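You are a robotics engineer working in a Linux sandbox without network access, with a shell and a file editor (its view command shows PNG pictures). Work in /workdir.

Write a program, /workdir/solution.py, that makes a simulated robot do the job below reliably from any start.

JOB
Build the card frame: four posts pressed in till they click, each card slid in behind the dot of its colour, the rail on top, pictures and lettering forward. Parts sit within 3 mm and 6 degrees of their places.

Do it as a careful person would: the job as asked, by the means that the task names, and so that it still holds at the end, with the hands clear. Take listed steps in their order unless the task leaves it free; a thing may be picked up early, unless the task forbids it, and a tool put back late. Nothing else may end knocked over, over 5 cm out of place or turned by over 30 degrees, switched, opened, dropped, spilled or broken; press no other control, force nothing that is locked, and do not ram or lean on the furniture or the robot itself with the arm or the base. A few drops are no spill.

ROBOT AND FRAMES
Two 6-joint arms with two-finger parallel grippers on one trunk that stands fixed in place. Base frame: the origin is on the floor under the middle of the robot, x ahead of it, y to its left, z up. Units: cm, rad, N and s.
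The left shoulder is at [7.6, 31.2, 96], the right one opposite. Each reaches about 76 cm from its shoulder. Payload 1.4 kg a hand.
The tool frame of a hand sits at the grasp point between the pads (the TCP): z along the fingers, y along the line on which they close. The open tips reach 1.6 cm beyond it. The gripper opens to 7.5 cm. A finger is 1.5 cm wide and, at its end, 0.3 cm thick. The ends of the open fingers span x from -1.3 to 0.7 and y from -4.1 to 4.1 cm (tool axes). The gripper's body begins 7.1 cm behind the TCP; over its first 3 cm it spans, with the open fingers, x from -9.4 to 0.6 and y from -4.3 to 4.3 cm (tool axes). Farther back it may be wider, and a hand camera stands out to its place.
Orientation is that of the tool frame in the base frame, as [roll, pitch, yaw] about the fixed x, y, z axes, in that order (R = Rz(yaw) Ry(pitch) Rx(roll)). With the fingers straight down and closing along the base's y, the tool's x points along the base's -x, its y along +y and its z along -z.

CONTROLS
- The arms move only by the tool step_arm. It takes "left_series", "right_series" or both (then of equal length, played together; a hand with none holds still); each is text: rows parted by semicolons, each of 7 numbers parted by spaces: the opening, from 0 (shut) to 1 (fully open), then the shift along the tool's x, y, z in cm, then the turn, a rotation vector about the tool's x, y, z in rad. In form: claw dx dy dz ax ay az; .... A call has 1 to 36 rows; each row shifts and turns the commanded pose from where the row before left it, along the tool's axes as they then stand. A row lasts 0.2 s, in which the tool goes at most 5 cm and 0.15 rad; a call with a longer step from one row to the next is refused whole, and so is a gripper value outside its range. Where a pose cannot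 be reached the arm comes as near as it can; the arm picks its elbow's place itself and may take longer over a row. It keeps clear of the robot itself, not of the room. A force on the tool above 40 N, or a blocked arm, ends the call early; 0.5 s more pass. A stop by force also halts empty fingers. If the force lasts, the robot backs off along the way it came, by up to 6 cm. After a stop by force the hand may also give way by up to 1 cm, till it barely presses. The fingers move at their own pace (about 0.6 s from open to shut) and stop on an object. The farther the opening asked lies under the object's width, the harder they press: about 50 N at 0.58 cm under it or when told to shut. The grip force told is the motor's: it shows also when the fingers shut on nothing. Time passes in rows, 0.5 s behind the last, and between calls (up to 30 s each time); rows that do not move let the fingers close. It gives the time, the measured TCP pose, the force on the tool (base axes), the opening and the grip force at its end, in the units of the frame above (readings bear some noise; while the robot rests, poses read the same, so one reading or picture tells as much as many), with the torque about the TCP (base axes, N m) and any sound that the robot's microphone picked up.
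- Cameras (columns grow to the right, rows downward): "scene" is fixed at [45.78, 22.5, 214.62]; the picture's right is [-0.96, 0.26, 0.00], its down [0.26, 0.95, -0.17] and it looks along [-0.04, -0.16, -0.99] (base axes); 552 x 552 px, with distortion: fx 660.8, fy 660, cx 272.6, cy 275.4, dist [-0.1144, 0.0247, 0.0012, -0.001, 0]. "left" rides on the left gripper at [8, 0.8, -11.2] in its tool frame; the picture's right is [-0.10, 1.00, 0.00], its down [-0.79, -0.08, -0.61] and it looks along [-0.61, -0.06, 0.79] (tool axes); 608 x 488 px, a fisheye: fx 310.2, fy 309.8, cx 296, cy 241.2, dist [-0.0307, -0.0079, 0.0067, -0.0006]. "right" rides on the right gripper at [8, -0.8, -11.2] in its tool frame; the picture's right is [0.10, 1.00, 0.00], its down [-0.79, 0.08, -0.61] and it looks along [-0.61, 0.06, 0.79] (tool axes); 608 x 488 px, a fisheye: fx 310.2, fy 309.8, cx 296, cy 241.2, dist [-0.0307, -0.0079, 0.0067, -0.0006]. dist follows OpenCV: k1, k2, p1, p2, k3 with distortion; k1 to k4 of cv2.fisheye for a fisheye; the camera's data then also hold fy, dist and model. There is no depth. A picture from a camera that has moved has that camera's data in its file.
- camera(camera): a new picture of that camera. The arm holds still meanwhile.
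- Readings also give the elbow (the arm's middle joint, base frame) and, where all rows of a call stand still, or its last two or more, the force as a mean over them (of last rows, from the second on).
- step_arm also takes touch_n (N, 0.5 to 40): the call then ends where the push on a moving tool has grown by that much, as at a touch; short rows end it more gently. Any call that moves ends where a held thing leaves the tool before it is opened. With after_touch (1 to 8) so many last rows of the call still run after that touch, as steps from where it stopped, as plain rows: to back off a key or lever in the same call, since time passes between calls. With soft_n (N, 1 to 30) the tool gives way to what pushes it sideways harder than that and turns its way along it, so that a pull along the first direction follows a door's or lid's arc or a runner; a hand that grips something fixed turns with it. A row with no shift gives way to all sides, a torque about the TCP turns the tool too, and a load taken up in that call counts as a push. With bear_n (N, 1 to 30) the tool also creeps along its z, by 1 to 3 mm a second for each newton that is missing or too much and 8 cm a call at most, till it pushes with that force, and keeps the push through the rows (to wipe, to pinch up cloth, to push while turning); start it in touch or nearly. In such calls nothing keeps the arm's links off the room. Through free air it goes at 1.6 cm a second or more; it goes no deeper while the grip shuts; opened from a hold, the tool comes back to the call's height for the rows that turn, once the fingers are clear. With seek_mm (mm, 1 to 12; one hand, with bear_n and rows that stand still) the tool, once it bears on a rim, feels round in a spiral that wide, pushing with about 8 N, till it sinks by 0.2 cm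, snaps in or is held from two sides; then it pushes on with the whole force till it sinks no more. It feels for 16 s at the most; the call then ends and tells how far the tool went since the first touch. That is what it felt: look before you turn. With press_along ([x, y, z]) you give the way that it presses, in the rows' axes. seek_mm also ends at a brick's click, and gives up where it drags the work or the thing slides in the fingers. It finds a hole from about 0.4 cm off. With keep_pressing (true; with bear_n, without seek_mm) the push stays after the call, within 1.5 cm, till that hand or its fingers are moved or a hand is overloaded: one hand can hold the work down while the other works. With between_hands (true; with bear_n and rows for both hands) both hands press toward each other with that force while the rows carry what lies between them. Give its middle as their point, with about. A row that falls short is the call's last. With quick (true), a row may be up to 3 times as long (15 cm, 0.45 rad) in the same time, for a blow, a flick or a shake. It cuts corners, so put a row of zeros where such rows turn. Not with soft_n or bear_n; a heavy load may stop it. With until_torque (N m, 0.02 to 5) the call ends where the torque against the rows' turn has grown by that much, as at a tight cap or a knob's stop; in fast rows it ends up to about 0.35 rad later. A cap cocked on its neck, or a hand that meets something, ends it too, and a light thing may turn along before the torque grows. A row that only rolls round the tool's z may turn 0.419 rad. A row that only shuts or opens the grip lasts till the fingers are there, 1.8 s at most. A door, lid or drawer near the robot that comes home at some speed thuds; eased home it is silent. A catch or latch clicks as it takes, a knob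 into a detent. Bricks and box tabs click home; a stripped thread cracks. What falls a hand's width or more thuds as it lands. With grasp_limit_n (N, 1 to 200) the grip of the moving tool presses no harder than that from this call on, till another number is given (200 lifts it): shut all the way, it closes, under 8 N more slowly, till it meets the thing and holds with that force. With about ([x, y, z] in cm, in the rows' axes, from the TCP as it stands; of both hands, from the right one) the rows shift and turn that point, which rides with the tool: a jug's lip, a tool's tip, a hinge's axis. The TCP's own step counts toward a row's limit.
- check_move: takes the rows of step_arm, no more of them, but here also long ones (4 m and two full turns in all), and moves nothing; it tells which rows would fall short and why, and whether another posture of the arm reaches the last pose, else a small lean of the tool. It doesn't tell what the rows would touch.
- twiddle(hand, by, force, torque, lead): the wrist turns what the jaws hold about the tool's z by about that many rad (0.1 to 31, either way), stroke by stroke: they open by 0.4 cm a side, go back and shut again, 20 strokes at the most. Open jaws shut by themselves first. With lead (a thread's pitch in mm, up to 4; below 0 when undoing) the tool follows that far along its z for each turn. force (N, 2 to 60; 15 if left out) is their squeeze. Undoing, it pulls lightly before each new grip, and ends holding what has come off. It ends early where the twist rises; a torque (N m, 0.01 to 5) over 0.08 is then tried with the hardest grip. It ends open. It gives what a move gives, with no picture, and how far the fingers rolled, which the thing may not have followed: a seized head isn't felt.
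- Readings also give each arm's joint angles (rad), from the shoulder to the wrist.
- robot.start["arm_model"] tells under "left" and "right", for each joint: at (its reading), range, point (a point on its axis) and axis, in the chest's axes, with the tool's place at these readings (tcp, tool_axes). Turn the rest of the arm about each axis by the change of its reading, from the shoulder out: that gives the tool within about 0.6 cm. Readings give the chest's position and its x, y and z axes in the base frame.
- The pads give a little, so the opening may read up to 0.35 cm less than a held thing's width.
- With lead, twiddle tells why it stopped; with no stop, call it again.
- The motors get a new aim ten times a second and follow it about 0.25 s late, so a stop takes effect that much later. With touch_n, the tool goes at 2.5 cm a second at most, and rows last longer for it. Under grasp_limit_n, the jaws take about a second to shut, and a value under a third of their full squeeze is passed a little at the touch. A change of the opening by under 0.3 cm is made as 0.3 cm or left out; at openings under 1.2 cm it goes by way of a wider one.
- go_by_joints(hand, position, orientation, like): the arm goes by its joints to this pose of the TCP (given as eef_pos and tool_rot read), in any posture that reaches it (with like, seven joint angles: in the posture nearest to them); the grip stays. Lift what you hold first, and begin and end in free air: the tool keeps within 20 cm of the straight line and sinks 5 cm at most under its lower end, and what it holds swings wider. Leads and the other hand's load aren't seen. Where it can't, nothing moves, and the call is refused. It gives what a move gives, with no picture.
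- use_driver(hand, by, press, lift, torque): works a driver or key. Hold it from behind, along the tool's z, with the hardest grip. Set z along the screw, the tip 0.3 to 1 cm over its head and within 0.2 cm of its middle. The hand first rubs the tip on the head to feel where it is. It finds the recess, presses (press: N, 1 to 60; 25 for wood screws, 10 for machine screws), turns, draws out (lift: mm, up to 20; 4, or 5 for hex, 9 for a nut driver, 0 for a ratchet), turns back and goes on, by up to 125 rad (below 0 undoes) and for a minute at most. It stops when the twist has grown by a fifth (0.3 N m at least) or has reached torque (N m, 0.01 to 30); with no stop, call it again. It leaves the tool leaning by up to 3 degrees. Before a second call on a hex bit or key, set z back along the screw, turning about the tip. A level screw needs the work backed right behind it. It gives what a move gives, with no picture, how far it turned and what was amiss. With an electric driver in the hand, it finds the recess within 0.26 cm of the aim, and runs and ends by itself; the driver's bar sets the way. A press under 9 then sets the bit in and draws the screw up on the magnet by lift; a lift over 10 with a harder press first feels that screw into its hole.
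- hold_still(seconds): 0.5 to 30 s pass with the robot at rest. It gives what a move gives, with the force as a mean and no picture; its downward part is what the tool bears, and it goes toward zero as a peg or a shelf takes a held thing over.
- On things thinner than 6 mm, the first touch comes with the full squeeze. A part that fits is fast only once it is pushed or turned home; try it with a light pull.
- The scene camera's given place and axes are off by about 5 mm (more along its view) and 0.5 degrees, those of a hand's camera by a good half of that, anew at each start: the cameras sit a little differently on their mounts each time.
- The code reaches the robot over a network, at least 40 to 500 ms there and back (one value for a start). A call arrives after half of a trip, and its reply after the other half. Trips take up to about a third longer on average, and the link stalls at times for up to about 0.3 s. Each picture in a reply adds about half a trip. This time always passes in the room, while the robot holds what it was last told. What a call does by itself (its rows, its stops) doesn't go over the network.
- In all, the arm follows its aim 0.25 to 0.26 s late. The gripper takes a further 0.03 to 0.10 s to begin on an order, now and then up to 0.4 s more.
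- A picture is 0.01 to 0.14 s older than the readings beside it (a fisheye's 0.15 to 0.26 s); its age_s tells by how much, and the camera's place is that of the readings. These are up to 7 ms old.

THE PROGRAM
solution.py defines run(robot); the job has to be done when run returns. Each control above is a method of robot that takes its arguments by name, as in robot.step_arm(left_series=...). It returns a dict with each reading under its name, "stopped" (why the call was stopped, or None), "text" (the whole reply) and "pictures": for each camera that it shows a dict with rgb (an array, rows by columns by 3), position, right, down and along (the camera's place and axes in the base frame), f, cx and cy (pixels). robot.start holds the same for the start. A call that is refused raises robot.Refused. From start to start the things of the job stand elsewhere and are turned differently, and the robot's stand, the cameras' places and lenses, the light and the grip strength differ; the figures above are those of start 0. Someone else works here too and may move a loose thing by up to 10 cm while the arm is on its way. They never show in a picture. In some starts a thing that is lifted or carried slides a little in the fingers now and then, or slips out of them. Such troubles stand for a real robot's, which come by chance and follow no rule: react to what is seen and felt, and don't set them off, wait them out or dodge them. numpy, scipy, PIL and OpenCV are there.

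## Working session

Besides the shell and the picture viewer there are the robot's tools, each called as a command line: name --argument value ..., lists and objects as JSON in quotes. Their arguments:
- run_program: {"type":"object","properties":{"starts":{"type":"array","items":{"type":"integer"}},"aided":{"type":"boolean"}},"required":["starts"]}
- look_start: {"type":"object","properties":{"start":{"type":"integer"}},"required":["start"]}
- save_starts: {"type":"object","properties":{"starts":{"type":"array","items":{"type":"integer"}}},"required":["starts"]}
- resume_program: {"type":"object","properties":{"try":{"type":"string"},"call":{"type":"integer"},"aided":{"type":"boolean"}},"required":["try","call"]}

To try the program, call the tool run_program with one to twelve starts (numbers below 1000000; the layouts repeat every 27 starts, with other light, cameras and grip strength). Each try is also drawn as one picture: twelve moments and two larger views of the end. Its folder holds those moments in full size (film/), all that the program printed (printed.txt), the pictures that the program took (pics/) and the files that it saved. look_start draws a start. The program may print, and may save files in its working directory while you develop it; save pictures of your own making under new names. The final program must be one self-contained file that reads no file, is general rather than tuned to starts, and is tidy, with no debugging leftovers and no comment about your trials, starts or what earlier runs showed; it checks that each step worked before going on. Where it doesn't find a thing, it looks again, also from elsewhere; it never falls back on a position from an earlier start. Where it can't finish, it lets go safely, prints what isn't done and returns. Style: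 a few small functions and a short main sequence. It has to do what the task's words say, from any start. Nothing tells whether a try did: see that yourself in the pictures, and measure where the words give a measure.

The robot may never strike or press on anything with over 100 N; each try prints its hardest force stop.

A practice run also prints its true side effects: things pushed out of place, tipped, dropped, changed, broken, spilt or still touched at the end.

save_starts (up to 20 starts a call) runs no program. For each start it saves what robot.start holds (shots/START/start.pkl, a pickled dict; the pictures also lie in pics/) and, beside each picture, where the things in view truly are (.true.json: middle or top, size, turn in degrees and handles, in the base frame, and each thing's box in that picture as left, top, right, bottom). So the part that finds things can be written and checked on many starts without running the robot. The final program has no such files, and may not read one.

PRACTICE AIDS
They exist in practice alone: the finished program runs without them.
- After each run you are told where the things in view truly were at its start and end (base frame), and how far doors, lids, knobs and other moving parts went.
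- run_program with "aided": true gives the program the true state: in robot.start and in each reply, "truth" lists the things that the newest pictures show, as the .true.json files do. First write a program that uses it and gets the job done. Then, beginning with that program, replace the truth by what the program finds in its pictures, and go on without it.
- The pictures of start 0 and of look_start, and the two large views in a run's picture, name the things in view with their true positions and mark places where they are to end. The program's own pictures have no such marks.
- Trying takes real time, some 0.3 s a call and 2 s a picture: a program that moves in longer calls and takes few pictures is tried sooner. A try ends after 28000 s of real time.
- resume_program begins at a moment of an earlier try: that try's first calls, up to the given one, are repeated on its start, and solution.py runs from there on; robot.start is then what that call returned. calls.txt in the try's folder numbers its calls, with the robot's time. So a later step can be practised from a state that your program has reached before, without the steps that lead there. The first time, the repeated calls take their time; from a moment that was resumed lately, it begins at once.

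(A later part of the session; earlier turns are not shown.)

```bash
cd /workdir && cat kin.py arm.py plan.py
```

```text
from geo import *

# ---------------------------------------------------------------- kinematics

LINKS = [((0, 0, 0), 2), ((2, 0, 0), 1), ((0, 0, 26.4), 1), ((24.5, 0, 6), 1), ((0, 0, -7.4), 0), ((0, 0, 0), 2)]
FLANGE = pose((-4.4, 0, -16.63), (0, 180, 0))
LOWEST, HIGHEST = np.array([-100, -88, -66, -178, -88, -118]), np.array([100, 118, 85, -2, 88, 118])
STIFFNESS = np.array([140, 140, 140, 17.5, 17.5, 17.5])     # N cm per degree
FRICTION = np.array([0.22, 0.8, 0.5, 0.35, 0.3, 0.25])      # degrees by which a joint trails its order


def forward(shoulder, q):
    """The tool's pose and the Jacobian for one or many sets of six joint angles."""
    m, points, axes = pose(shoulder), [], []
    for (offset, axis), angle in zip(LINKS, np.moveaxis(q, -1, 0)):
        m = m @ pose(offset, np.multiply.outer(angle, np.eye(3)[axis]))
        points.append(m[..., :3, 3])
        axes.append(m[..., :3, axis])
    m = m @ FLANGE
    return m, np.moveaxis(np.concatenate([np.radians(np.cross(axes, m[..., :3, 3] - points)), axes], -1), 0, -1)


def joints(shoulder, m):
    """Joint angles for one or many tool poses, and the room left to the arm's limits (about degrees)."""
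    x, y, z, at = np.moveaxis(m[..., :3, :], -1, 0)
    wrist = at - 4.4 * x - 16.63 * z - shoulder
    radial = unit(wrist * (1, 1, 0))
    across = np.cross((0, 0, 1), radial)
    pitch = np.arctan2(-dot(z, radial), -z[..., 2])
    r, h = dot(wrist, radial) - 2 + 7.4 * np.sin(pitch), wrist[..., 2] + 7.4 * np.cos(pitch)
    span, upper, lower = np.hypot(r, h), 26.4, np.hypot(24.5, 6)
    q2 = np.arctan2(r, h) - np.arccos(np.clip((upper ** 2 + span ** 2 - lower ** 2) / (2 * upper * span), -1, 1))
    q3 = np.arccos(np.clip((span ** 2 - upper ** 2 - lower ** 2) / (2 * upper * lower), -1, 1)) - np.arctan2(24.5, 6)
    q = np.degrees(np.stack([np.arctan2(wrist[..., 1], wrist[..., 0]), q2, q3, pitch - q2 - q3,
                             np.arcsin(np.clip(dot(z, across), -1, 1)),
                             np.arctan2(-dot(x, across), dot(y, across))], -1))
    room = np.minimum(np.delete(q - LOWEST, 2, -1).min(-1), (HIGHEST - q).min(-1))
    return q, np.minimum(room, 4 * (upper + lower - span))


def tool(at, yaw=0, tilt=0):
    """Fingers down, turned by yaw, then tilted; a positive tilt lowers the camera's side."""
    return pose(at, (0, 0, yaw)) @ pose(turn=(0, 180 - tilt, 0))
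from kin import *
from see import *

# ---------------------------------------------------------------- arms


class Setback(Exception):
    """A step did not go as planned."""


def covariance(a, b):
    """How alike the readings' errors are in two sets of sightings (their ages, joint angles and Jacobians)."""
    apart = ((a[1][:, None] - b[1]) ** 2).sum(-1)[:, None, :, None]
    near, recent = np.exp(-apart / 5000), np.exp(-abs(a[0][:, None] - b[0])[:, None, :, None] / 2 - apart / 500)
    in_joints = np.einsum("aik,bjk->aibj", a[2], b[2]) * (2 + 0.3 * near + 0.04 * recent)
    in_room = np.diag([0.5, 0.5, 0.1, 0.1, 0.1, 0.2])[:, None] * (1 + 0.1 * near + 0.02 * recent)
    return (in_joints + in_room).reshape(6 * len(a[0]), -1)


class Arm:
    """One arm. Its `hand` is where the tool truly is: the readings, corrected by what its camera has shown."""

    def __init__(self, robot, side):
        self.robot, self.side, self.outward = robot, side, 1 if side == "left" else -1
        self.shoulder = np.add(robot.start["chest position"], (6, 30 * self.outward, 0))
        self.hand, self.load, self.clicked, self.sightings = make_hand(), None, False, []
        self.fingers = [make_finger(self.hand, side) for side in (-1, 1)]
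        self.note(robot.start)
        self.order, self.opening, self.sag = self.q.copy(), self.width, np.zeros(6)
        picture = robot.start["pictures"][side]
        self.camera = Thing("camera", self.hand, inverse(self.hand.world) @ camera_pose(picture), (0.3,) * 6)
        self.white = View(picture, self.camera).table_colour()
        fit([View(picture, self.camera, self.white)], [self.hand] + self.fingers, [self.camera], (12, 4, 3))

    def note(self, reply):
        m = pose(reply[self.side + "_eef_pos"])
        m[:3, :3] = Rotation.from_euler("xyz", reply[self.side + "_tool_rot"]).as_matrix()
        self.q, self.width = joints(self.shoulder, m)[0], reply[self.side + "_grip_width"]
        self.clicked |= "snap" in reply["text"]
        self.force = np.array(reply[self.side + "_ft_force"])  # DEV
        extra = [l for l in reply["text"].splitlines() if not l.startswith(("time_s", "left_", "right_", "chest", "left joints", "right joints"))]  # DEV
        self.time = reply["time_s"]  # DEV
        if extra and self.sightings: log("TEXT", extra)  # DEV
        self.hand.world = twisted(m, self.error(self.q))
        for finger, side in zip(self.fingers, (-1, 1)):
            finger.local = pose((0, side * self.width / 2, 0))

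    def view(self):
        return View(self.robot.camera(camera=self.side)["pictures"][self.side], self.camera, self.white)

    def error(self, q):
        """How far the tool truly lies from where it is read, regressed on the sightings."""
        if not self.sightings:
            return np.zeros(6)
        return covariance((np.zeros(1), q[None], forward(self.shoulder, q[None])[1]), self.known) @ self.weights

    def learn(self):
        """Take the hand's present pose, as fitted to a picture, for a sighting."""
        self.sightings = [(self.q, twist(forward(self.shoulder, self.q)[0], self.hand.world))] + self.sightings[:50]
        qs, errors = map(np.array, zip(*self.sightings))
        self.known = (np.arange(len(qs)), qs, forward(self.shoulder, qs)[1])
        self.weights = np.linalg.solve(covariance(self.known, self.known) + 1e-5 * np.eye(errors.size), errors.ravel())

    def aim(self, goal):
        """The joint readings at which the tool will truly be at the goal."""
        q = joints(self.shoulder, goal)[0]
        for _ in range(3):
            q = joints(self.shoulder, twisted(goal, -self.error(q)))[0]
        return q

    def drive(self, orders, speed=4.0, **options):
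        """Run through these joint orders, at most `speed` cm a row."""
        path = [self.order]
        for order in np.clip(orders, LOWEST, HIGHEST):
            steps = forward(self.shoulder, np.linspace(path[-1], order, 4))[1] @ (order - path[-1])
            size = (norm(steps.reshape(-1, 2, 3)) / (speed, min(7, 3 * speed))).max()
            path += list(np.linspace(path[-1], order, int(size) + 2)[1:])
        poses = forward(self.shoulder, np.array(path))[0]
        steps = [vector(m) for m in inverse(poses[:-1]) @ poses[1:]]
        rows = [" ".join(f"{v:.5f}" for v in (min(self.opening / 7.5, 1), *s[:3], *np.radians(s[3:]))) for s in steps]
        for i in range(0, len(rows), 36):
            reply = self.robot.step_arm(**{self.side + "_series": ";".join(rows[i:i + 36])}, **options)
            self.note(reply)
            if reply["stopped"] or "out of reach" in reply["text"]:
                self.order = self.q.copy()
                raise Setback(f"the {self.side} arm was stopped ({reply['stopped'] or 'out of reach'})")
        self.order = path[-1]
        if self.slipped():
            raise Setback(f"the {self.load.name} has slipped out of the fingers")

    def slipped(self):
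        return self.load is not None and self.width < abs(self.load.local[1, :3]) @ self.load.half

    def follow(self, qs, speed, **options):
        """Lead the joints through these readings, ordering them ahead by their sag and friction."""
        lag, orders = self.order - self.q - self.sag, []
        for a, b in zip([self.q] + qs, qs):
            lag = np.clip(lag + 4 * (b - a), -FRICTION, FRICTION)
            orders.append(b + self.sag + lag)
        self.drive(orders, speed, **options)

    def move(self, goal, speed=2.0, **options):
        """Go to the goal in a straight line."""
        start, way = self.hand.world, twist(self.hand.world, goal)
        count = int(norm(way[:3]) / 1.5 + norm(way[3:]) / 10) + 1
        self.follow([self.aim(twisted(start, way * s)) for s in np.linspace(0, 1, count + 1)[1:]], speed, **options)

    def hover(self, goal, gain):
        """Back off and come down to the goal, so that each joint trails its order alike every time; learn the rest."""
        q = self.aim(goal)
        down = self.aim(raised(goal, -1)) - q
        lag = np.where(abs(down) > 0.1, np.sign(down), 1) * FRICTION
        order, back = q + self.sag + lag, 3.3 * lag + 0.5 * down
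        self.drive([order - s * back for s in (1, 1, 0.75, 0.5, 0.25, 0.1, 0)])
        self.sag += gain * np.clip(q - self.q, -1.5, 1.5)

    def sink(self, depth):
        """Go on down from a hover."""
        self.drive([self.order + self.aim(raised(self.hand.world, -depth)) - self.q], 0.3)

    def grip(self, width):
        self.opening = width
        self.drive([self.order] * 2)

    def press(self, q, force, point):
        """Order the joints beyond q, so that `point` (in the tool's frame) pushes down with this force."""
        m, jacobian = forward(self.shoulder, q)
        push = np.array([0, 0, -force])
        wrench = np.r_[np.degrees(push), np.cross(m[:3, :3] @ point, push)]
        self.drive([q + self.sag + jacobian.T @ wrench / STIFFNESS], 1.0)
from arm import *
from find import *

# ---------------------------------------------------------------- planning

TRUNK = make_trunk()
FINGER = np.array([(x, y, z) for xs, y, z in (((0.65, -0.35), 0.3, 1.6), ((0.65, -1.6), 0.5, 0.2),
                                              ((0.65, -1.1, -2.9), 0.75, -1.2), ((0.65, -2.5, -5.6), 1.7, -3.5),
                                              ((0.65, -3, -6, -9.4), 2.5, -5.2)) for x in xs])
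BODY = np.vstack([product(np.linspace(-9.4, 1, 6), np.linspace(-4.6, 4.6, 6), [-7]),
                  product(np.linspace(-9.4, 1, 5), np.linspace(-5.5, 5.5, 5), (-14, -9)),
                  product(np.linspace(4, 9.5, 4), np.linspace(-2.3, 2.3, 4), (-12.5, -9.5)),
                  product((-8, -1), (-3.5, 3.5), (-22, -18))])
PLAY = 2.3          # by how much the fingers open wider than a part
STAY = np.eye(4)[None]
FEASIBLE = 120      # a way that costs more than this is beyond the arm, or too close to something

# Grips: the tool's poses in a part's frame, their prices, and how far over them the fingers are clear of it; the
# part's width, the heights over its seat at which it has rims to pass, and the forces that push it home.
Grips = collections.namedtuple("Grips", "poses price above width rims forces clicks")
Way = collections.namedtuple("Way", "price arm part goal grasp above grips")


def make_grips(width, top, yaws, spots, rims=(0,), forces=(), clicks=False):
    """Each spot has an offset and a height on the part, a price, and the tilts that the tool may have there."""
    rows = [(yaw, x, z, price, tilt) for yaw in yaws for x, z, price, tilts in spots for tilt in tilts]
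    poses = np.array([pose(turn=(0, 0, yaw)) @ tool((-x, 0, z), 0, tilt) for yaw, x, z, _, tilt in rows])
    prices = np.array([price + min((tilt - 15) ** 2 / 40, abs(tilt - 15) / 2) for *_, price, tilt in rows])
    return Grips(poses, prices, top + 2.3 - poses[:, 2, 3], width, rims, forces, clicks)


POST_GRIPS = make_grips(1.7, POST_HEIGHT, (0, 90, 180, 270), [(0.2, 8, 0, range(-20, 66, 5)), (1, 8, 20, (50, 60)),
                                                              (-1, 8, 20, (-50, -60))], [TENON], (12, 18, 24, 30, 35), True)
HANDLE_GRIPS = make_grips(1.7, POST_HEIGHT, (0, 90, 180, 270), [(0.2, 4.5, 0, range(20, 61, 10)), (0.2, 8, 15, range(-10, 61, 10))])
CARD_GRIPS = make_grips(0.7, CARD_HEIGHT, (0, 180), [(0.3, 8.2, 0, range(-30, 26, 5)), (0.1, 9.2, 8, range(-45, 31, 5))],
                        [POST_HEIGHT + PIN, POST_HEIGHT], (3, 7))
RAIL_GRIPS = make_grips(2.4, 1.7, (0, 180), [(x, 2.0, x * x / 2, range(-15, 41, 5)) for x in range(-8, 9, 2)], [PIN], (5, 12, 20))


def clearance(poses, points, things):
    """For each pose, how far these points of it stay from the table, the trunk and the things."""
    at = moved(poses, points)
    return np.min([at[..., 2] - TABLE] + [t.distance(at) for t in things + TRUNK], 0).min(-1)


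def fingers(shut, opened):
    """Points on the fingers: on their inner faces when shut, and on their outer faces when opened."""
    one = np.vstack([FINGER * (1, 0, 1) + (0, shut / 2, 0), FINGER + (0, opened / 2, 0)])
    return np.vstack([one, one * (1, -1, 1)])


def outline_of(arm):
    """Points on the hand and its load, in the tool's frame."""
    load = [moved(arm.load.local, arm.load.skin())] if arm.load else []
    return np.vstack([BODY, fingers(*sorted((arm.opening, arm.width)))] + load)


def route(arm, goal, things, edge):
    """Joint angles that lead the hand and its load to the goal: over the things, and a load not past the edge."""
    points, things = outline_of(arm), [t for t in things if t is not arm.load]
    ends, best = np.array([arm.hand.world, goal]), (np.inf, None)
    inward = unit((arm.shoulder - ends[:, :3, 3]) * (1, 1, 0))
    for up, pull in itertools.product((0, 4, 8, 12, 16, 20), (0, 5, 10, 16)):
        rise = np.maximum(ends[:, 2, 3].min() + up - ends[:, 2, 3], 0)[:, None] * (0, 0, 1)
        for early in (0.0, 0.5, 1.0) if pull and up else (1.0,):
            first, second = pose(early * rise) @ ends, pose(rise + pull * inward) @ ends
            poses = np.array([ends[0], first[0], second[0], second[1], first[1], ends[1]])
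            qs, room = joints(arm.shoulder, poses)
            price = up + pull + 20 * max(4 - room[1:-1].min(), 0)
            price += 3 * max(edge - poses[1:-1, 0, 3].min(), 0) if arm.load else 0
            if price < best[0]:
                path = np.vstack([np.linspace(a, b, int(abs(b - a).max() / 2.5) + 2) for a, b in zip(qs, qs[1:])])
                path = forward(arm.shoulder, path)[0]
                gaps = clearance(path, points, things)
                wanted = (gaps[[0, -1]] + 0.25 * norm(path[:, None, :3, 3] - ends[:, :3, 3])).min(1) - 0.1
                price += 60 * max((np.minimum(wanted, 2) - gaps).max(), 0)
                best = min(best, (price, poses), key=lambda b: b[0])
    return [arm.aim(b) for a, b in zip(best[1], best[1][1:]) if not np.allclose(a, b)] or [arm.aim(goal)]


def vantage(arm, worker, things):
    """A pose from which this arm, keeping to its own side, sees the other's load and what lies under it."""
    load, side = moved(worker.load.world, worker.load.skin()[::3]), arm.outward
    targets = np.vstack([load, load * (1, 1, 0) + (0, 0, TABLE + 4)])
    spots = product(range(-24, 1, 6), range(14, 43, 4), (90, 96, 102), (0, 20, 40, 60), (20, 40))
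    poses = np.array([tool((*(load.mean(0)[:2] + (x, side * y)), z), -side * yaw, tilt) for x, y, z, yaw, tilt in spots])
    points = np.vstack([BODY, fingers(0, 7.5)])
    apart = (side * moved(poses, points)[..., 1]).min(1) - (side * moved(worker.hand.world, BODY)[:, 1]).max()
    poses = poses[(joints(arm.shoulder, poses)[1] > 10) & (apart > 5) & (clearance(poses, points, things) > 3)]
    seen = moved(inverse(poses @ arm.camera.local), targets)
    own = [(s, inverse(arm.camera.world) @ t.world) for t in [arm.hand] + arm.fingers for s in t.solids]
    free = cast(own, unit(seen).reshape(-1, 3))[1].reshape(seen.shape[:2]) < 0
    worth = free * (unit(seen)[..., 2] > 0.7) * (abs(unit(seen)[..., 1]) < 0.6) / norm(seen)
    return poses[(worth[:, :len(load)].sum(1) * worth.sum(1)).argmax()] if len(poses) else None


def strain(arm, stands, grips, lift, things):
    """What it costs the arm to hold a part at each of its stands, and lifted over them, by each grasp.

    Room for the hand is judged at the first stand, unless `things` is None."""
    poses = stands[:, None] @ grips.poses
    room = np.minimum(joints(arm.shoulder, poses)[1], joints(arm.shoulder, raised(poses, lift))[1])
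    price = 15 * np.maximum(7 - room, 0) + 0.3 * np.maximum(20 - room, 0)
    if things is None:
        return price
    pads = clearance(poses[0], fingers(grips.width, grips.width + PLAY), things)
    return price + 100 * np.maximum(0.9 - np.minimum(clearance(poses[0], BODY, things), pads + 0.7), 0)


def prices(bench, grips, parts, goals, before=STAY, after=STAY, roughly=False):
    """What it costs to bring a part to a goal, by shift, arm, part, goal and grasp.

    `before` holds shifts that the parts may get first, `after` such shifts of the goals."""
    def without(*gone):
        return None if roughly else [t for t in bench.things if t not in gone]

    lift = np.maximum(grips.above, grips.rims[0] + 1)
    picks = [[strain(a, before @ p.world, grips, grips.above, without(p)) for p in parts] for a in bench.arms]
    places = [[strain(a, after @ goal, grips, lift, without(*parts)) for goal in goals] for a in bench.arms]
    return np.moveaxis(np.array(picks)[:, :, None] + np.array(places)[:, None] + grips.price, 3, 0)


def cheapest(bench, grips, parts, goals):
    """The best way for one of the parts to one of the goals; after setbacks, more and more likely another."""
    table = prices(bench, grips, parts, goals)[0]
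    whim = np.random.default_rng(bench.setbacks).uniform(0, 8 * min(bench.setbacks, 4), table.shape)
    a, p, g, n = np.unravel_index((table + whim).argmin(), table.shape)
    return Way(table[a, p, g, n], bench.arms[a], parts[p], goals[g], grips.poses[n], grips.above[n], grips)


def onward(bench, way, goals):
    """The best way to one of the goals for a part that is in the hand already."""
    held = way.grips._replace(poses=inverse(way.part.local)[None])
    others = [t for t in bench.things if t is not way.part]
    table = [strain(way.arm, goal[None], held, held.rims[0] + 1, others) for goal in goals]
    return way._replace(price=np.min(table), goal=goals[np.argmin(table)])


def least(table):
    """For each shift the price of its best way, levelling off where that is out of the question anyway."""
    return 300 * np.log1p(table.reshape(len(table), -1).min(1) / 300)


def sliding(thing, steps):
    """The shifts that these steps on the table make: x, y and a turn about the thing's middle."""
    middle = moved(thing.world, thing.middle)
    return pose(middle + steps * (1, 1, 0), steps * (0, 0, 1)) @ pose(-middle)


def footprint(thing):
    points = moved(thing.world, thing.skin())
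    return points[points[:, 2] < points[:, 2].min() + 0.3] * (1, 1, 0) + (0, 0, TABLE + 0.1)


def gaps(thing, moves, others):
    """How far the thing stays from the others after each of these moves."""
    points = moved(moves, footprint(thing))
    return np.min([t.distance(points) for t in others] + [np.full(points.shape[:2], 9)], 0).min(1)


def passable(thing, steps, others, nearest):
    """Which of the steps slide the thing past the others, no nearer the robot than told and not further back."""
    xs = moved(sliding(thing, steps), footprint(thing))[..., 0]
    along = [gaps(thing, sliding(thing, s * steps), others) for s in (0.25, 0.5, 0.75, 1)]
    free = np.all([gap >= min(gap[0] + s, 1.5) for gap, s in zip(along, (0, 0.3, 0.6, 1))], 0)
    return free & (xs.min(1) >= nearest) & (xs.max(1) <= xs[0].max() + 0.5) | ~steps.any(1)
```

```bash
cd /workdir && sed -n 1,300p job.py
```

```text
from plan import *

# ---------------------------------------------------------------- the bench

LOOKOUTS = np.array([tool((25, 18, 97), -15, 25), tool((25, -18, 97), 15, 25),
                     tool((28, 48, 98), 0, 25), tool((28, -48, 98), 0, 25)])


class Bench:
    """The two arms, and what is known of the things on the table."""

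    def __init__(self, robot):
        self.robot, self.arms = robot, [Arm(robot, side) for side in ("left", "right")]
        above = robot.start["pictures"]["scene"]
        self.camera = Thing("camera", None, camera_pose(above), (0.5, 0.5, 0.8, 0.5, 0.5, 0.5))
        self.white = View(above, self.camera).table_colour()
        self.lay_out()

    def lay_out(self):
        self.base, self.rail = make_base(), make_rail()
        self.post_holder = make_holder("post holder", (5, 7.5, 0.8), POST_SEATS, (1.35, 1.55, 2.2))
        self.card_holder = make_holder("card holder", (5.8, 7.8, 1), CARD_SEATS, (4.3, 1, 2.6))
        self.posts = [make_post(self.post_holder, seat) for seat in POST_SEATS]
        self.cards = [make_card(self.card_holder, seat) for seat in CARD_SEATS]
        self.things = [self.base, self.rail, self.post_holder, self.card_holder] + self.posts + self.cards
        self.may_move, self.newly_found = {self.rail, self.card_holder}, set()
        self.stages, self.way, self.watcher = [], None, None
        self.edge, self.setbacks = 0, 0

    def loose(self):
        return [t for t in self.things if t.parent is None]

    def placed(self):
        return [task.part for stage in self.stages for task in stage if task.part]

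    def open_stages(self):
        return [tasks for stage in self.stages if (tasks := [task for task in stage if not task.part])]

    def other(self, arm):
        return self.arms[arm is self.arms[0]]

    def go(self, arm, goal):
        arm.follow(route(arm, goal, self.things, self.edge), 3.5 if arm.load else 4.5)

    def park(self, *arms):
        self.watcher = None
        for arm in arms:
            rest = tool((24, 47 * arm.outward, 102), 0, 10)
            if norm(twist(arm.hand.world, rest)[:3]) > 4:
                self.go(arm, rest)

    def travel(self, arm, goal):
        self.park(self.other(arm))
        self.go(arm, goal)

    def watch(self, arm):
        """Have the other hand look on from the side while this one works with its load."""
        spot = vantage(self.other(arm), arm, self.things)
        if spot is not None:
            self.go(self.other(arm), spot)
            self.watcher = self.other(arm)

    def look(self, arm, *wanted):
        """Fit the hands, the load, the loose things and the wanted ones to new pictures, which must bear them out."""
        eyes = [arm] + [self.watcher] * bool(self.watcher)
        views, hands = [eye.view() for eye in eyes], [eye.hand for eye in eyes]
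        scene = self.things + hands + [finger for eye in eyes for finger in eye.fingers]
        free = [t for t in scene if t in (*hands, arm.load, *self.loose(), *wanted)]
        before = [h.world for h in hands]  # DEV
        for eye, view in zip(eyes, views):
            fit([view], scene, [eye.hand], (16, 8) if eye.sightings else (40, 16, 8), starts=4)
        if arm.load:
            arm.load.slack = in_grip(arm.load, *((0.3, 3) if self.watcher else (0.1, 1)))
        fit(views, scene, free, (8, 4, 3) if self.watcher else (4, 3))
        if arm.load and hold(views, scene, arm.load) < (0.8 if self.watcher else 0.5):
            if search_grip(views, scene, arm.load):
                fit(views, scene, free, (4, 3))
        lines = [Outline(view, scene, 3) for view in views]
        for eye, o, b in zip(eyes, lines, before): shot(eye, o, self, b, wanted, arm.load)  # DEV
        for thing in wanted:
            self.confirm(thing, lines)
        for eye, outline in zip(eyes, lines):
            if outline.agreement(*[t for t in self.things if t is not eye.load])[0] > 0.5:
                eye.learn()
        return views[0]

    def confirm(self, thing, lines):
        """The outlines must bear out the thing and what carries it; less so once a survey has borne them out."""
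        least_support, carrier = 0.42 * 0.7 ** self.setbacks, thing.line()[-1]
        if min(support(lines, carrier, slack) for slack in ((1, 0, 0, 0, 0, 0), (0, 1, 1, 0, 0, 0))) < least_support:
            lose(carrier)
            raise Setback(f"the {carrier.name} is not where it was")
        if support(lines, thing, (1, 1, 1, 0, 0, 0)) < 0.7 * least_support:
            lose(thing)
            raise Setback(f"the {thing.name} is not where it was")

    def lookout(self, spot, *wanted):
        arm = self.arms[int(spot[1, 3] < 0)]
        self.travel(arm, spot)
        return self.look(arm, *wanted)

    def survey(self):
        """Make sure of every loose thing: from above, and then from the hands for as long as one is missing."""
        self.park(*self.arms)
        view = View(self.robot.camera(camera="scene")["pictures"]["scene"], self.camera, self.white)
        fit([view], self.things, [self.camera], (10, 4, 3), starts=4)
        missing = [t for t in self.loose() if agreement(view, self.things, t) < 0.75]
        self.newly_found.update(missing)
        for spot in (*LOOKOUTS, None):
            missing = [t for t in missing if not find(view, t, self.things)]
            shot(None, Outline(view, self.things, 3), self, None, (), None)  # DEV
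            if not missing:
                return
            if spot is not None:
                view = self.lookout(spot)
        raise Setback("cannot find the " + " or the ".join(t.name for t in missing))


def lose(thing):
    """Take a thing's model off the table, so that it is looked for again: where it was, and elsewhere."""
    if thing.parent is None or thing.parent.name != "hand":
        thing.seats = [(thing.parent, thing.local)]
    thing.parent, thing.local = None, NOWHERE @ thing.world


# ---------------------------------------------------------------- what goes where

SPREAD = np.linspace(-1, 1, 7)


class Task:
    """One of these parts has to go to one of these seats (poses in the base's frame); `part` is the one that has."""

    def __init__(self, name, parts, seats, grips):
        self.name, self.parts, self.seats, self.grips, self.part = name, parts, np.array(seats), grips, None


def brightness(samples):
    return np.mean(samples, 0)[1] if len(samples) > 3 else np.nan


def list_tasks(bench):
    """Tell the colours of dots and cards and which way the cards face, and list the tasks, stage by stage."""
    samples = collections.defaultdict(list)
    for spot in LOOKOUTS[:2]:
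        view = bench.lookout(spot)
        for n, card in enumerate(bench.cards):
            dot_grid = BAYS[n] + 0.4 * SPREAD, -2.2 + 0.4 * SPREAD, [DECK]
            samples["dot", n] += colours(view, bench.things, bench.base, *dot_grid)
            samples["rim", n] += colours(view, bench.things, card, 3.2 * SPREAD, 0.1 * SPREAD, [CARD_HEIGHT])
            for side in (-1, 1):
                samples[side, n] += colours(view, bench.things, card, 2.6 * SPREAD, [0.35 * side], 6 + 3.4 * SPREAD)
    log({k: (len(v), np.mean(v, 0).round(2) if v else 0) for k, v in samples.items()})  # DEV
    if min(len(samples[kind, n]) for kind in ("dot", "rim") for n in range(3)) < 10:
        raise Setback("cannot make out the colours")
    for n, card in enumerate(bench.cards):
        side = max((-1, 1), key=lambda s: len(samples[s, n]))
        if (brightness(samples[side, n]) > 0.3) != (side < 0):
            card.local = card.local @ HALF_TURN
    dots, rims = ([unit(likeness(np.array(samples[kind, n]))[:, RED:BLUE + 1].mean(0)) for n in range(3)]
                  for kind in ("dot", "rim"))
    order = max(itertools.permutations(range(3)), key=lambda p: sum(a @ rims[n] for a, n in zip(dots, p)))
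    plan_stages(bench, [bench.cards[n] for n in order], [("red", "green", "blue")[d.argmax()] for d in dots])


def plan_stages(bench, cards, names):
    bench.stages = [
        [Task("a post", bench.posts, pose((x, 0, DECK)) @ [np.eye(4), HALF_TURN], POST_GRIPS) for x in SOCKETS],
        [Task(f"the {name} card", [card], [pose((x, 0, DECK))], CARD_GRIPS) for name, card, x in zip(names, cards, BAYS)],
        [Task("the rail", [bench.rail], [pose((0, 0, DECK + POST_HEIGHT))], RAIL_GRIPS)]]
    bench.edge = min(footprint(t)[:, 0].min() for t in bench.loose())


def read_rail(bench, half_turn):
    """See on which side of the rail its lettered plate is; if not on the model's, give that this half turn."""
    rail, heights = bench.rail, 0.85 + 0.3 * SPREAD
    for spot in LOOKOUTS[np.argsort(abs(LOOKOUTS[:, 1, 3] - rail.world[1, 3]))]:
        view = bench.lookout(spot)
        for side in (-1, 1):
            plate = colours(view, bench.things, rail, 4 * SPREAD, [1.2 * side], heights)
            wood = colours(view, bench.things, rail, (-12, -10, -8, 8, 10, 12), [1.2 * side], heights)
            log("plate", side, len(plate), len(wood), brightness(plate), brightness(wood))  # DEV
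            if len(plate) > 25 and len(wood) > 15:
                if (brightness(plate) > 1.3 * brightness(wood)) != (side < 0):
                    rail.local = rail.local @ pose(rail.middle, half_turn) @ pose(-rail.middle)
                return
    raise Setback("cannot see the lettering of the rail")


def take_stock(bench):
    """Find all things, read what has to be read on them, and open the tasks again whose parts have left their seats."""
    bench.survey()
    if bench.rail in bench.newly_found and bench.rail.parent is None:
        read_rail(bench, (180, 0, 0) if bench.stages else (0, 0, 180))
    bench.newly_found.clear()
    if not bench.stages:
        list_tasks(bench)
    for task in itertools.chain(*bench.stages):
        if task.part and task.part.parent is not bench.base:
            task.part = None


def spare_parts(bench, task):
    return [p for p in task.parts if p not in bench.placed()]


def best_way(bench, task):
    if bench.way:
        return onward(bench, bench.way, bench.base.world @ task.seats)
    return cheapest(bench, task.grips, spare_parts(bench, task), bench.base.world @ task.seats)


def toil(bench, thing, moves):
    """What the open tasks would cost, the later stages counting less, if the thing got each of these moves."""
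    total = 0
    for n, stage in enumerate(bench.open_stages()):
        for task in stage:
            parts = spare_parts(bench, task)
            before, after = (moves if t is thing else STAY for t in (parts[0].parent, bench.base))
            total += least(prices(bench, task.grips, parts, bench.base.world @ task.seats, before, after)) * (0.4 if n else 1)
    return total


# ---------------------------------------------------------------- handling


def take_hold(bench, way):
    """Close the fingers on a part where it stands."""
    arm, part = way.arm, way.part
    if way.price > FEASIBLE:
        raise Setback(f"the {part.name} or its place is out of reach")
    arm.opening = way.grips.width + PLAY
    bench.travel(arm, raised(part.world @ way.grasp, way.above + 1))
    bench.look(arm, part)
    if norm(twist(arm.hand.world, part.world @ way.grasp)[:2]) > 0.5:
        arm.hover(raised(part.world @ way.grasp, way.above), 1)
    arm.move(raised(part.world @ way.grasp, 0.7), 1.5, touch_n=15)
    bench.look(arm, part)
    for height in (0.4, 0, 0):
        arm.hover(raised(part.world @ way.grasp, height), 0.9)
        log("miss", twist(raised(part.world @ way.grasp, height), arm.hand.world))  # DEV
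        if not height and norm(twist(arm.hand.world, part.world @ way.grasp)[:3]) < 0.25:
            break
    arm.grip(0)
    log("width", arm.width)  # DEV
    if abs(arm.width + 0.1 - 2 * abs(way.grasp[:3, 1]) @ part.half) > 0.3:
        lose(part)
        raise Setback(f"the fingers did not close on the {part.name}")


def pick(bench, way):
    arm, part = way.arm, way.part
    take_hold(bench, way)
    bench.look(arm)
    off = vector(inverse(part.world @ way.grasp) @ arm.hand.world)
    log("grasp off", off)  # DEV
    part.seats = [(part.parent, part.local)]
    bench.way, arm.load, arm.clicked, part.parent = way, part, False, arm.hand
    part.local = inverse(way.grasp @ pose(off[:3] * (1, 0, 1), off[3:] * (0, 1, 0)))
    arm.move(raised(arm.hand.world, 3), 1)


def let_go(bench, way):
    bench.way = way.arm.load = None
    way.arm.grip(way.grips.width + PLAY)
    way.arm.move(raised(way.arm.hand.world, way.above))


def settle(bench, arm, thing):
    """See where a thing that was just let go has come to stand."""
    thing.slack = on_table(thing, 0.8, 3)
    bench.look(arm, thing)
    thing.slack = on_table(thing)


def put_down(bench, goal):
    """Set the load on the table. If the goal has it on an edge, it topples and has to be found again."""
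    way = bench.way
    arm, part = way.arm, way.part
    bench.travel(arm, raised(goal, 2.5) @ inverse(part.local))
    bench.look(arm)
    arm.hover(raised(goal, 1.2) @ inverse(part.local), 1)
    arm.hover(raised(goal, 0.6) @ inverse(part.local), 0.7)
    if abs(goal[2, :3]).max() < 0.95:
        arm.sink(0.4)
        lose(part)
        bench.way = arm.load = None
        arm.grip(arm.width + 1.2)
        arm.move(arm.hand.world @ pose((0, 0, -4)), 0.7)
        raise Setback(f"the {part.name} had to be rolled over")
    arm.sink(1.4)
    log("down", vector(part.world), arm.force)  # DEV
    part.parent, part.local = None, resting(part, part.world)
    let_go(bench, way)
    settle(bench, arm, part)


def thread(bench, arm, carrier, seat, rims):
    """Bring the load over its seat and lower it, again and again if it meets a rim, till it has entered."""
    part = arm.load
```

```bash
cd /workdir && sed -n 300,600p job.py; cat hook.py build.py sm.py
```

```text
    part = arm.load

    def goal(x, y, height):
        return carrier.world @ pose((x, y, height)) @ seat @ inverse(part.local)

    def feet():
        """Where the ends of the part's foot are, from where they belong."""
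        ends = np.array([(part.low[0] + 0.85, 0, part.low[2]), (part.high[0] - 0.85, 0, part.low[2])])
        return moved(inverse(carrier.world) @ part.world, ends) - moved(seat, ends)

    bench.travel(arm, goal(0, 0, rims[0] + 2))
    bench.watch(arm)
    bench.look(arm, carrier)
    log("in hand", vector(inverse(part.local)))  # DEV
    arm.hover(goal(0, 0, rims[0] + 0.9), 1)
    for attempt in range(16):
        aside = 0.05 * np.sqrt(max(attempt - 2, 0)) * np.array([np.cos(2.4 * attempt), np.sin(2.4 * attempt)])
        for _ in range(3):
            arm.hover(goal(*aside, rims[0] + 0.45), 0.6)
            log("hover", aside, feet().ravel())  # DEV
            if norm(feet()[:, :2] - aside).max() < 0.12:
                break
        for rim in rims:
            arm.sink(feet()[:, 2].max() - rim + 0.7)
            log("sunk", feet().ravel(), arm.force)  # DEV
            if feet()[:, 2].max() > rim - 0.25:
                break
        bench.look(arm, carrier)
        log("seen", feet().ravel(), vector(inverse(part.local)))  # DEV
        if feet()[:, 2].max() < rims[-1] - 0.25 and norm(feet()[:, :2]).max() < 0.3:
            return
        arm.move(raised(arm.hand.world, rims[0] + 0.4 - feet()[:, 2].min()), 1)
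    raise Setback(f"the {part.name} does not go in")


def push_home(arm, goal, grips):
    """Lower the load to its goal and press it down, harder and harder till it clicks."""
    try:
        arm.move(goal @ inverse(arm.load.local), 1.5, touch_n=18)
        q = arm.aim(goal @ inverse(arm.load.local))
        for force in grips.forces:
            arm.press(q, force, moved(arm.load.local, (0, 0, arm.load.low[2])))
            log("press", force, twist(goal, arm.load.world), arm.force)  # DEV
            if arm.clicked:
                break
        arm.press(q, 0, np.zeros(3))
    except Setback:
        if not arm.clicked:
            raise
    if grips.clicks and not arm.clicked:
        raise Setback(f"the {arm.load.name} does not click")


def insert(bench, carrier, seat, grips):
    """Put the load in a seat of the carrier; the fingers stay on it."""
    arm, part = bench.way.arm, bench.way.part
    part.seats = part.seats[:1] + [(carrier, seat)]
    thread(bench, arm, carrier, seat, grips.rims)
    push_home(arm, carrier.world @ seat, grips)
    part.parent, part.local, part.slack = carrier, seat, SEATED


def put_back(bench):
    """Return the load to where it was taken from."""
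    way = bench.way
    carrier, seat = way.part.seats[0]
    if carrier is None:
        return put_down(bench, seat)
    rims = way.grips.rims if carrier is bench.base else [carrier.high[2] - seat[2, 3] - way.part.low[2]]
    insert(bench, carrier, seat, way.grips._replace(rims=rims, forces=(3,), clicks=False))
    let_go(bench, way)


# ---------------------------------------------------------------- making room


def drag(bench, thing, move, handles, grips):
    """Slide a thing over the table by a part that stands in it."""
    way = min((cheapest(bench, grips, [h], [move @ h.world]) for h in handles), key=lambda w: w.price)
    arm, goal = way.arm, move @ thing.world
    log("DRAG", thing.name, vector(thing.world), vector(goal), way.price, arm.side, vector(way.grasp))  # DEV
    take_hold(bench, way)
    grasp = inverse(thing.world) @ arm.hand.world
    arm.move(goal @ grasp, 0.8)
    log("lag", arm.order - arm.q, arm.force, twist(goal @ grasp, arm.hand.world))  # DEV
    arm.drive([arm.order + arm.aim(goal @ grasp) - arm.q], 0.5)
    thing.world = resting(thing, arm.hand.world @ inverse(grasp))
    arm.drive([arm.aim(thing.world @ grasp) + arm.sag], 0.5)
    thing.world = resting(thing, arm.hand.world @ inverse(grasp))
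    log("dragged", vector(thing.world))  # DEV
    let_go(bench, way)
    settle(bench, arm, thing)
    log("stands", vector(thing.world))  # DEV


def parking(bench):
    """Shifts that take the rail to bare table on the left."""
    rail = bench.rail
    bare = bare_table(bench.lookout(LOOKOUTS[2]))
    bare |= rail.distance(np.dstack([GRID, np.full(bare.shape, TABLE)])) < 4
    turns = [a + b for a in (0, 180) for b in range(-30, 31, 10)]
    steps = product(bench.edge + np.arange(1, 16, 1.5), np.arange(20, 70, 2.5), turns) - (*rail.world[:2, 3], 0)
    moves = sliding(rail, steps)
    points = moved(moves, footprint(rail))
    cells = np.clip((points[..., :2] - GRID[0, 0]) / CELL, 0, np.array(bare.shape) - 1).astype(int)
    return moves[bare[cells[..., 0], cells[..., 1]].all(1) & (points[..., 0].min(1) > bench.edge)
                 & (gaps(rail, moves, [t for t in bench.loose() if t is not rail]) > 2.5)]


def set_rail_aside(bench, frame):
    """Lay the rail where it can be brought onto a frame at `frame` from; tipped towards upright, if it is not."""
    rail, moves = bench.rail, parking(bench)
    up = np.round(rail.world[2, :3])
    roll = np.degrees(np.arctan2(up[1], up[2]))
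    top = pose(rail.middle + up * (abs(up) @ rail.half), (-roll, 0, 0)) @ pose((0, 0, -rail.high[2]))
    grips = RAIL_GRIPS._replace(poses=top @ RAIL_GRIPS.poses)
    tipped, upright = lowered(rail, rail.world @ pose(turn=[(-62 * np.sign(roll), 0, 0), (-roll, 0, 0)]))
    log("spots", len(moves), roll)  # DEV
    if not len(moves):
        raise Setback("there is no room to set the rail aside")
    later = least(prices(bench, RAIL_GRIPS, [rail], frame @ bench.stages[-1][0].seats,
                         moves @ upright @ inverse(rail.world), roughly=True)) + 0.2 * moves[:, 1] @ rail.world[:, 3]
    now = least(prices(bench, grips, [rail], [tipped], after=moves, roughly=True))
    ways = [(cheapest(bench, grips, [rail], [moves[n] @ tipped]), later[n]) for n in np.argsort(now + later)[:30]]
    way = min(ways, key=lambda pair: pair[0].price + pair[1])[0]
    log("ASIDE", vector(way.goal), way.price, vector(way.grasp))  # DEV
    pick(bench, way)
    put_down(bench, way.goal)


def shift(bench, thing, steps, handles, grips, worth):
    """Slide a thing by the one of these steps that eases the open tasks most, if that is worth it."""
    others, steps = [t for t in bench.loose() if t is not thing], np.vstack([(0, 0, 0), steps])
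    fixed = [t for t in others if not (thing is bench.base and t is bench.rail and t in bench.may_move)]
    steps = steps[passable(thing, steps, fixed, bench.edge - 2.5)]
    moves = sliding(thing, steps)
    handling = np.min([least(prices(bench, grips, [h], [h.world], after=moves)) + 3 * norm(h.local[:2, 3]) for h in handles], 0)
    price = toil(bench, thing, moves) + (worth + 0.3 * handling + 0.5 * norm(steps * (1, 1, 0.2))) * steps.any(1)
    free = np.where(passable(thing, steps, others, bench.edge - 2.5), price, np.inf)
    log("shift", thing.name, price[0], price.min(), steps[price.argmin()], free.min(), steps[free.argmin()])  # DEV
    if free.min() > price.min() + 30:
        set_rail_aside(bench, moves[price.argmin()] @ thing.world)
        bench.may_move.remove(bench.rail)
        return shift(bench, thing, steps[1:], handles, grips, worth)
    if free.argmin():
        drag(bench, thing, moves[free.argmin()], handles, grips)
    return free.argmin() > 0


def relay(bench, stage):
    """If neither arm reaches both a card and its bay, have one stand it in a free bay from where the other can."""
    for task, other in itertools.permutations(stage, 2):
        card, stop = task.parts[0], bench.base.world @ other.seats
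        if card.parent is bench.card_holder and best_way(bench, task).price > 0.7 * FEASIBLE:
            way = cheapest(bench, CARD_GRIPS, [card], stop)
            rest = prices(bench, CARD_GRIPS, [card], bench.base.world @ task.seats, stop @ inverse(card.world))
            if max(way.price, rest.min()) < 0.5 * FEASIBLE:
                log("RELAY", way.price, rest.min())  # DEV
                pick(bench, way)
                insert(bench, bench.base, other.seats[0], CARD_GRIPS)
                return let_go(bench, way)


def bring_in_reach(bench, stage):
    """Draw the base, and if need be the card holder a little, to where the arms can do the tasks."""
    def hardest():
        return max(best_way(bench, task).price for task in stage)

    if bench.rail.world[2, 2] < 0.7:
        set_rail_aside(bench, bench.base.world)
    handles = [p for p in bench.posts if p in bench.placed()]
    if handles and hardest() > 15:
        steps = product(np.arange(-18, 1, 1.5), np.arange(-9, 10, 1.5), range(-24, 25, 8))
        shift(bench, bench.base, steps, handles, HANDLE_GRIPS, 5)
    handles = [c for c in bench.cards if c.parent is bench.card_holder]
    if stage[0].grips is CARD_GRIPS and handles:
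        if bench.card_holder in bench.may_move and hardest() > 60:
            steps = product(range(-4, 1), range(-3, 4), range(-18, 19, 6))
            if shift(bench, bench.card_holder, steps[norm(steps[:, :2]) <= 4], handles, CARD_GRIPS, 30):
                bench.may_move.remove(bench.card_holder)
        relay(bench, stage)


# ---------------------------------------------------------------- the job


def check_seat(bench, arm, task):
    """See that the part that was just let go sits all the way down."""
    part, seat, task.part = task.part, task.part.local, None
    part.slack = (0.05, 0.05, 0.3, 0.5, 0.5, 0.5)
    bench.look(arm, part)
    log("placed", vector(inverse(seat) @ part.local))  # DEV
    if abs(moved(inverse(seat) @ part.local, part.skin()) - part.skin())[:, 2].max() > 0.3:
        raise Setback(f"{task.name} does not sit right")
    part.local, part.slack, task.part = seat, SEATED, part


def fit_next(bench, stage):
    """Put the part that is easiest now in its place; the first post goes near the middle, as the base's handle."""
    keep(bench)  # DEV
    if bench.way:
        tasks = [t for t in stage if bench.way.part in t.parts and best_way(bench, t).price < FEASIBLE]
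        if not tasks or bench.setbacks > 2:
            return put_back(bench)
        stage = tasks
    else:
        bring_in_reach(bench, stage)
    keep(bench)  # DEV
    ways = [(best_way(bench, task), task) for task in stage]
    way, task = min(ways, key=lambda pair: pair[0].price + 4 * abs(pair[1].seats[0][0, 3]) * (not bench.placed()))
    seat = inverse(bench.base.world) @ way.goal
    log("TASK", task.name, round(seat[0, 3], 1), way.arm.side, way.price, vector(way.grasp), "t", way.arm.time)  # DEV
    if not bench.way:
        pick(bench, way)
    insert(bench, bench.base, seat, task.grips)
    task.part = way.part
    let_go(bench, way)
    if not task.grips.clicks:
        check_seat(bench, way.arm, task)
    bench.setbacks = 0


def withdraw(bench):
    """After a setback: note what the hands still hold, and lift them clear."""
    for arm in bench.arms:
        if arm.slipped():
            log("DROP", arm.load.name, arm.side, vector(arm.hand.world), arm.time)  # DEV
            lose(arm.load)
            bench.way = arm.load = None
        if not arm.load and arm.opening < 2:
            arm.grip(arm.width + PLAY)
        ups = raised(arm.hand.world, np.arange(16.0))
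        free = clearance(ups, outline_of(arm), [t for t in bench.things if t is not arm.load]) > 1.5
        height = (free | (joints(arm.shoulder, raised(ups, 1))[1] < 2)).argmax()
        arm.move(ups[max(height, 4 * (not arm.load and arm.hand.world[2, 3] < TABLE + 15))], 1.5)


def build(bench):
    """Carry on with the job from whatever state things are in, look the frame over, and take the hands away."""
    withdraw(bench)
    take_stock(bench)
    while bench.open_stages():
        fit_next(bench, bench.open_stages()[0])
    for spot in LOOKOUTS[:2]:
        bench.lookout(spot, *bench.placed())
    bench.park(*bench.arms)


def give_up(bench):
    """Put down what is held, take the hands away, and tell what is not done."""
    for step in (withdraw, lambda b: b.way and put_back(b), lambda b: b.way and let_go(b, b.way), withdraw, lambda b: b.park(*b.arms)):
        try:
            step(bench)
        except Setback as trouble:
            print("While leaving:", trouble)
    left = [task.name for stage in bench.open_stages() for task in stage]
    print("Not done:", ", ".join(left) or ("the last look at the frame" if bench.stages else "the whole frame"))


def run(robot):
    bench = Bench(robot)
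    for _ in range(25):
        try:
            return build(bench)
        except Setback as trouble:
            print("Setback:", trouble)
            log("SETBACK", trouble)  # DEV
            keep(bench)  # DEV
            bench.setbacks += 1
            if bench.setbacks > 7:
                break
    give_up(bench)
N_SHOT = [0]
def shot(arm, o, bench, before, wanted, load):
    import pickle
    N_SHOT[0] += 1
    view, k = o.view, 2
    im = cv2.resize(np.ascontiguousarray(np.asarray(view.data['rgb'])[:, :, :3]), None, fx=k, fy=k, interpolation=cv2.INTER_CUBIC)
    if len(o.point):
        j = (o.weight * np.exp(-o.offset ** 2 / 8)).argmax(1); n = np.arange(len(j))
        for p, d, w in zip((view.pixels(o.point) + .5) * k - .5, o.offset[n, j], o.weight[n, j]):
            cv2.circle(im, (int(p[0] * 16), int(p[1] * 16)), 16, (0, 0, 255) if w < .12 else (0, 255, 0) if abs(d) < .8 else (255, 0, 0), -1, shift=4)
    cv2.imwrite('%03d.jpg' % N_SHOT[0], im[:, :, ::-1])
    pickle.dump(dict(pic=view.data, white=arm.white if arm else bench.white, things=[(t.name, t.world, t.parent.name if t.parent else None) for t in bench.things], cam=view.camera.world,
                     hand=arm and arm.hand.world, q=arm and arm.q, width=arm and arm.width, load=arm and arm.load and bench.things.index(arm.load)), open('%03d.pkl' % N_SHOT[0], 'wb'))
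    log('look', N_SHOT[0], arm and arm.side[0], 't%d' % (arm.time if arm else 0), '%.2f %d' % o.agreement(*bench.things),
        *['%s %.2f %d s%.2f' % (t.name, *o.agreement(t), support([o], t, (1, 1, 1, 0, 0, 0))) for t in (*wanted, *([load] if load else []))], *['(%s %.2f %d)' % (t.name, *o.agreement(*family(t, bench.things))) for t in bench.loose() if (lambda a: a[0] < .5 and a[1] > 20)(o.agreement(*family(t, bench.things)))], *(['jump', twist(before, arm.hand.world)] if arm else []))


def keep(bench):
    import pickle
    robot = bench.robot
    for o in (bench, *bench.arms): o.robot = None
    name = 'state_%d.pkl' % max(a.time for a in bench.arms)
    class P(pickle.Pickler):
        def persistent_id(self, o):
            for k, v in CLASSES.items():
                if v is o and (isinstance(v, (Grips, type)) and getattr(v, '__module__', '') == __name__): return k
    P(open(name, 'wb')).dump(bench)
    for o in (bench, *bench.arms): o.robot = robot
    log('KEEP', name)


RESUME = None
CLASSES = dict(globals())
real_run = run


class Spy:
    def __init__(self, robot): self.r, self.n = robot, 0
    def __getattr__(self, k): return getattr(self.r, k)
    def camera(self, camera):
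        r = self.r.camera(camera=camera)
        if camera == 'scene':
            self.n += 1
            if self.n > 1 or RESUME: log('TRUTH', [(t['name'].split()[-1][:4], *t['centre'], t['yaw'], t['tilt']) for t in r.get('truth', []) if t['name'].split()[0] in ('frame', 'prize', 'grooved', 'card', 'post') and 'holder' in t['name'] or t['name'] in ('frame base', 'frame rail', 'prize card', 'grooved post')])
        return r


def run(robot):
    return real_run(Spy(robot))


if RESUME:
    def Bench(robot):
        import pickle
        class U(pickle.Unpickler):
            def persistent_load(self, k): return CLASSES[k]
        bench = U(open(RESUME, 'rb')).load()
        for o in (bench, *bench.arms): o.robot = robot
        return bench
import re,sys
dev='final' not in sys.argv
out=open('head.txt').read()
for n in ('geo','mod','see','find','kin','arm','plan','job'):
    s=open(n+'.py').read()
    s=re.sub(r'^from (geo|mod|see|find|kin|arm|plan) import \*\n','',s,flags=re.M)
    if not dev: s=''.join(l for l in s.splitlines(True) if not l.rstrip().endswith('# DEV'))
    out+=s.strip('\n')+'\n\n\n'
if dev: out+=open('hook.py').read().replace('RESUME = None','RESUME = %r'%next(('/workdir/'+a for a in sys.argv if a.endswith('.pkl')),None))
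open('solution.py','w').write(out.rstrip('\n')+'\n')
import sys,re,glob,os
for d in sorted(glob.glob('runs/%s_start*'%sys.argv[1]),key=lambda d:int(d.split('start')[1])):
    out=[]; t=0
    for l in (open(d+'/log.txt') if os.path.exists(d+'/log.txt') else ()):
        w=l.split()
        if not w: continue
        if w[0]=='look':
            t=max(t,int(w[3][1:]))
        if w[0]=='TASK': out.append('\n  %s%s %s p%.0f:'%(w[2][0].upper() if w[2]!='rail' else 'RAIL', re.search(r' (-?\d+\.\d) (left|right)',l).group(1), re.search(r'(left|right)',l).group(1)[0], float(re.search(r'(left|right) (\S+)',l).group(2))))
        elif w[0]=='hold': out.append('h'+w[1][1:]+('>'+w[2][1:]+'SLID'+re.sub(r'\s+',' ',l[l.index('['):].strip()) if 'SLID' in l else ''))
        elif w[0]=='seen': out.append('peck')
        elif w[0]=='press' and int(w[1])>=30: out.append('press'+w[1])
        elif w[0]=='placed':
            v=[float(x) for x in l[l.index('[')+1:l.index(']')].split()]; out.append('z%.2f t%d'%(v[2],t))
        elif w[0] in('DRAG','ASIDE'): out.append('\n  '+w[0]+(' '+w[1] if w[0]=='DRAG' else ''))
        elif w[0] in('SETBACK','DROP','TRUTH','STRAY','FOUND'): out.append('\n  '+re.sub(r'\s+',' ',l.strip())[:700])
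    s=' '.join(out)
    if len(sys.argv)>2: s=s.replace('\n  ','| ')
    print(d,s)
```

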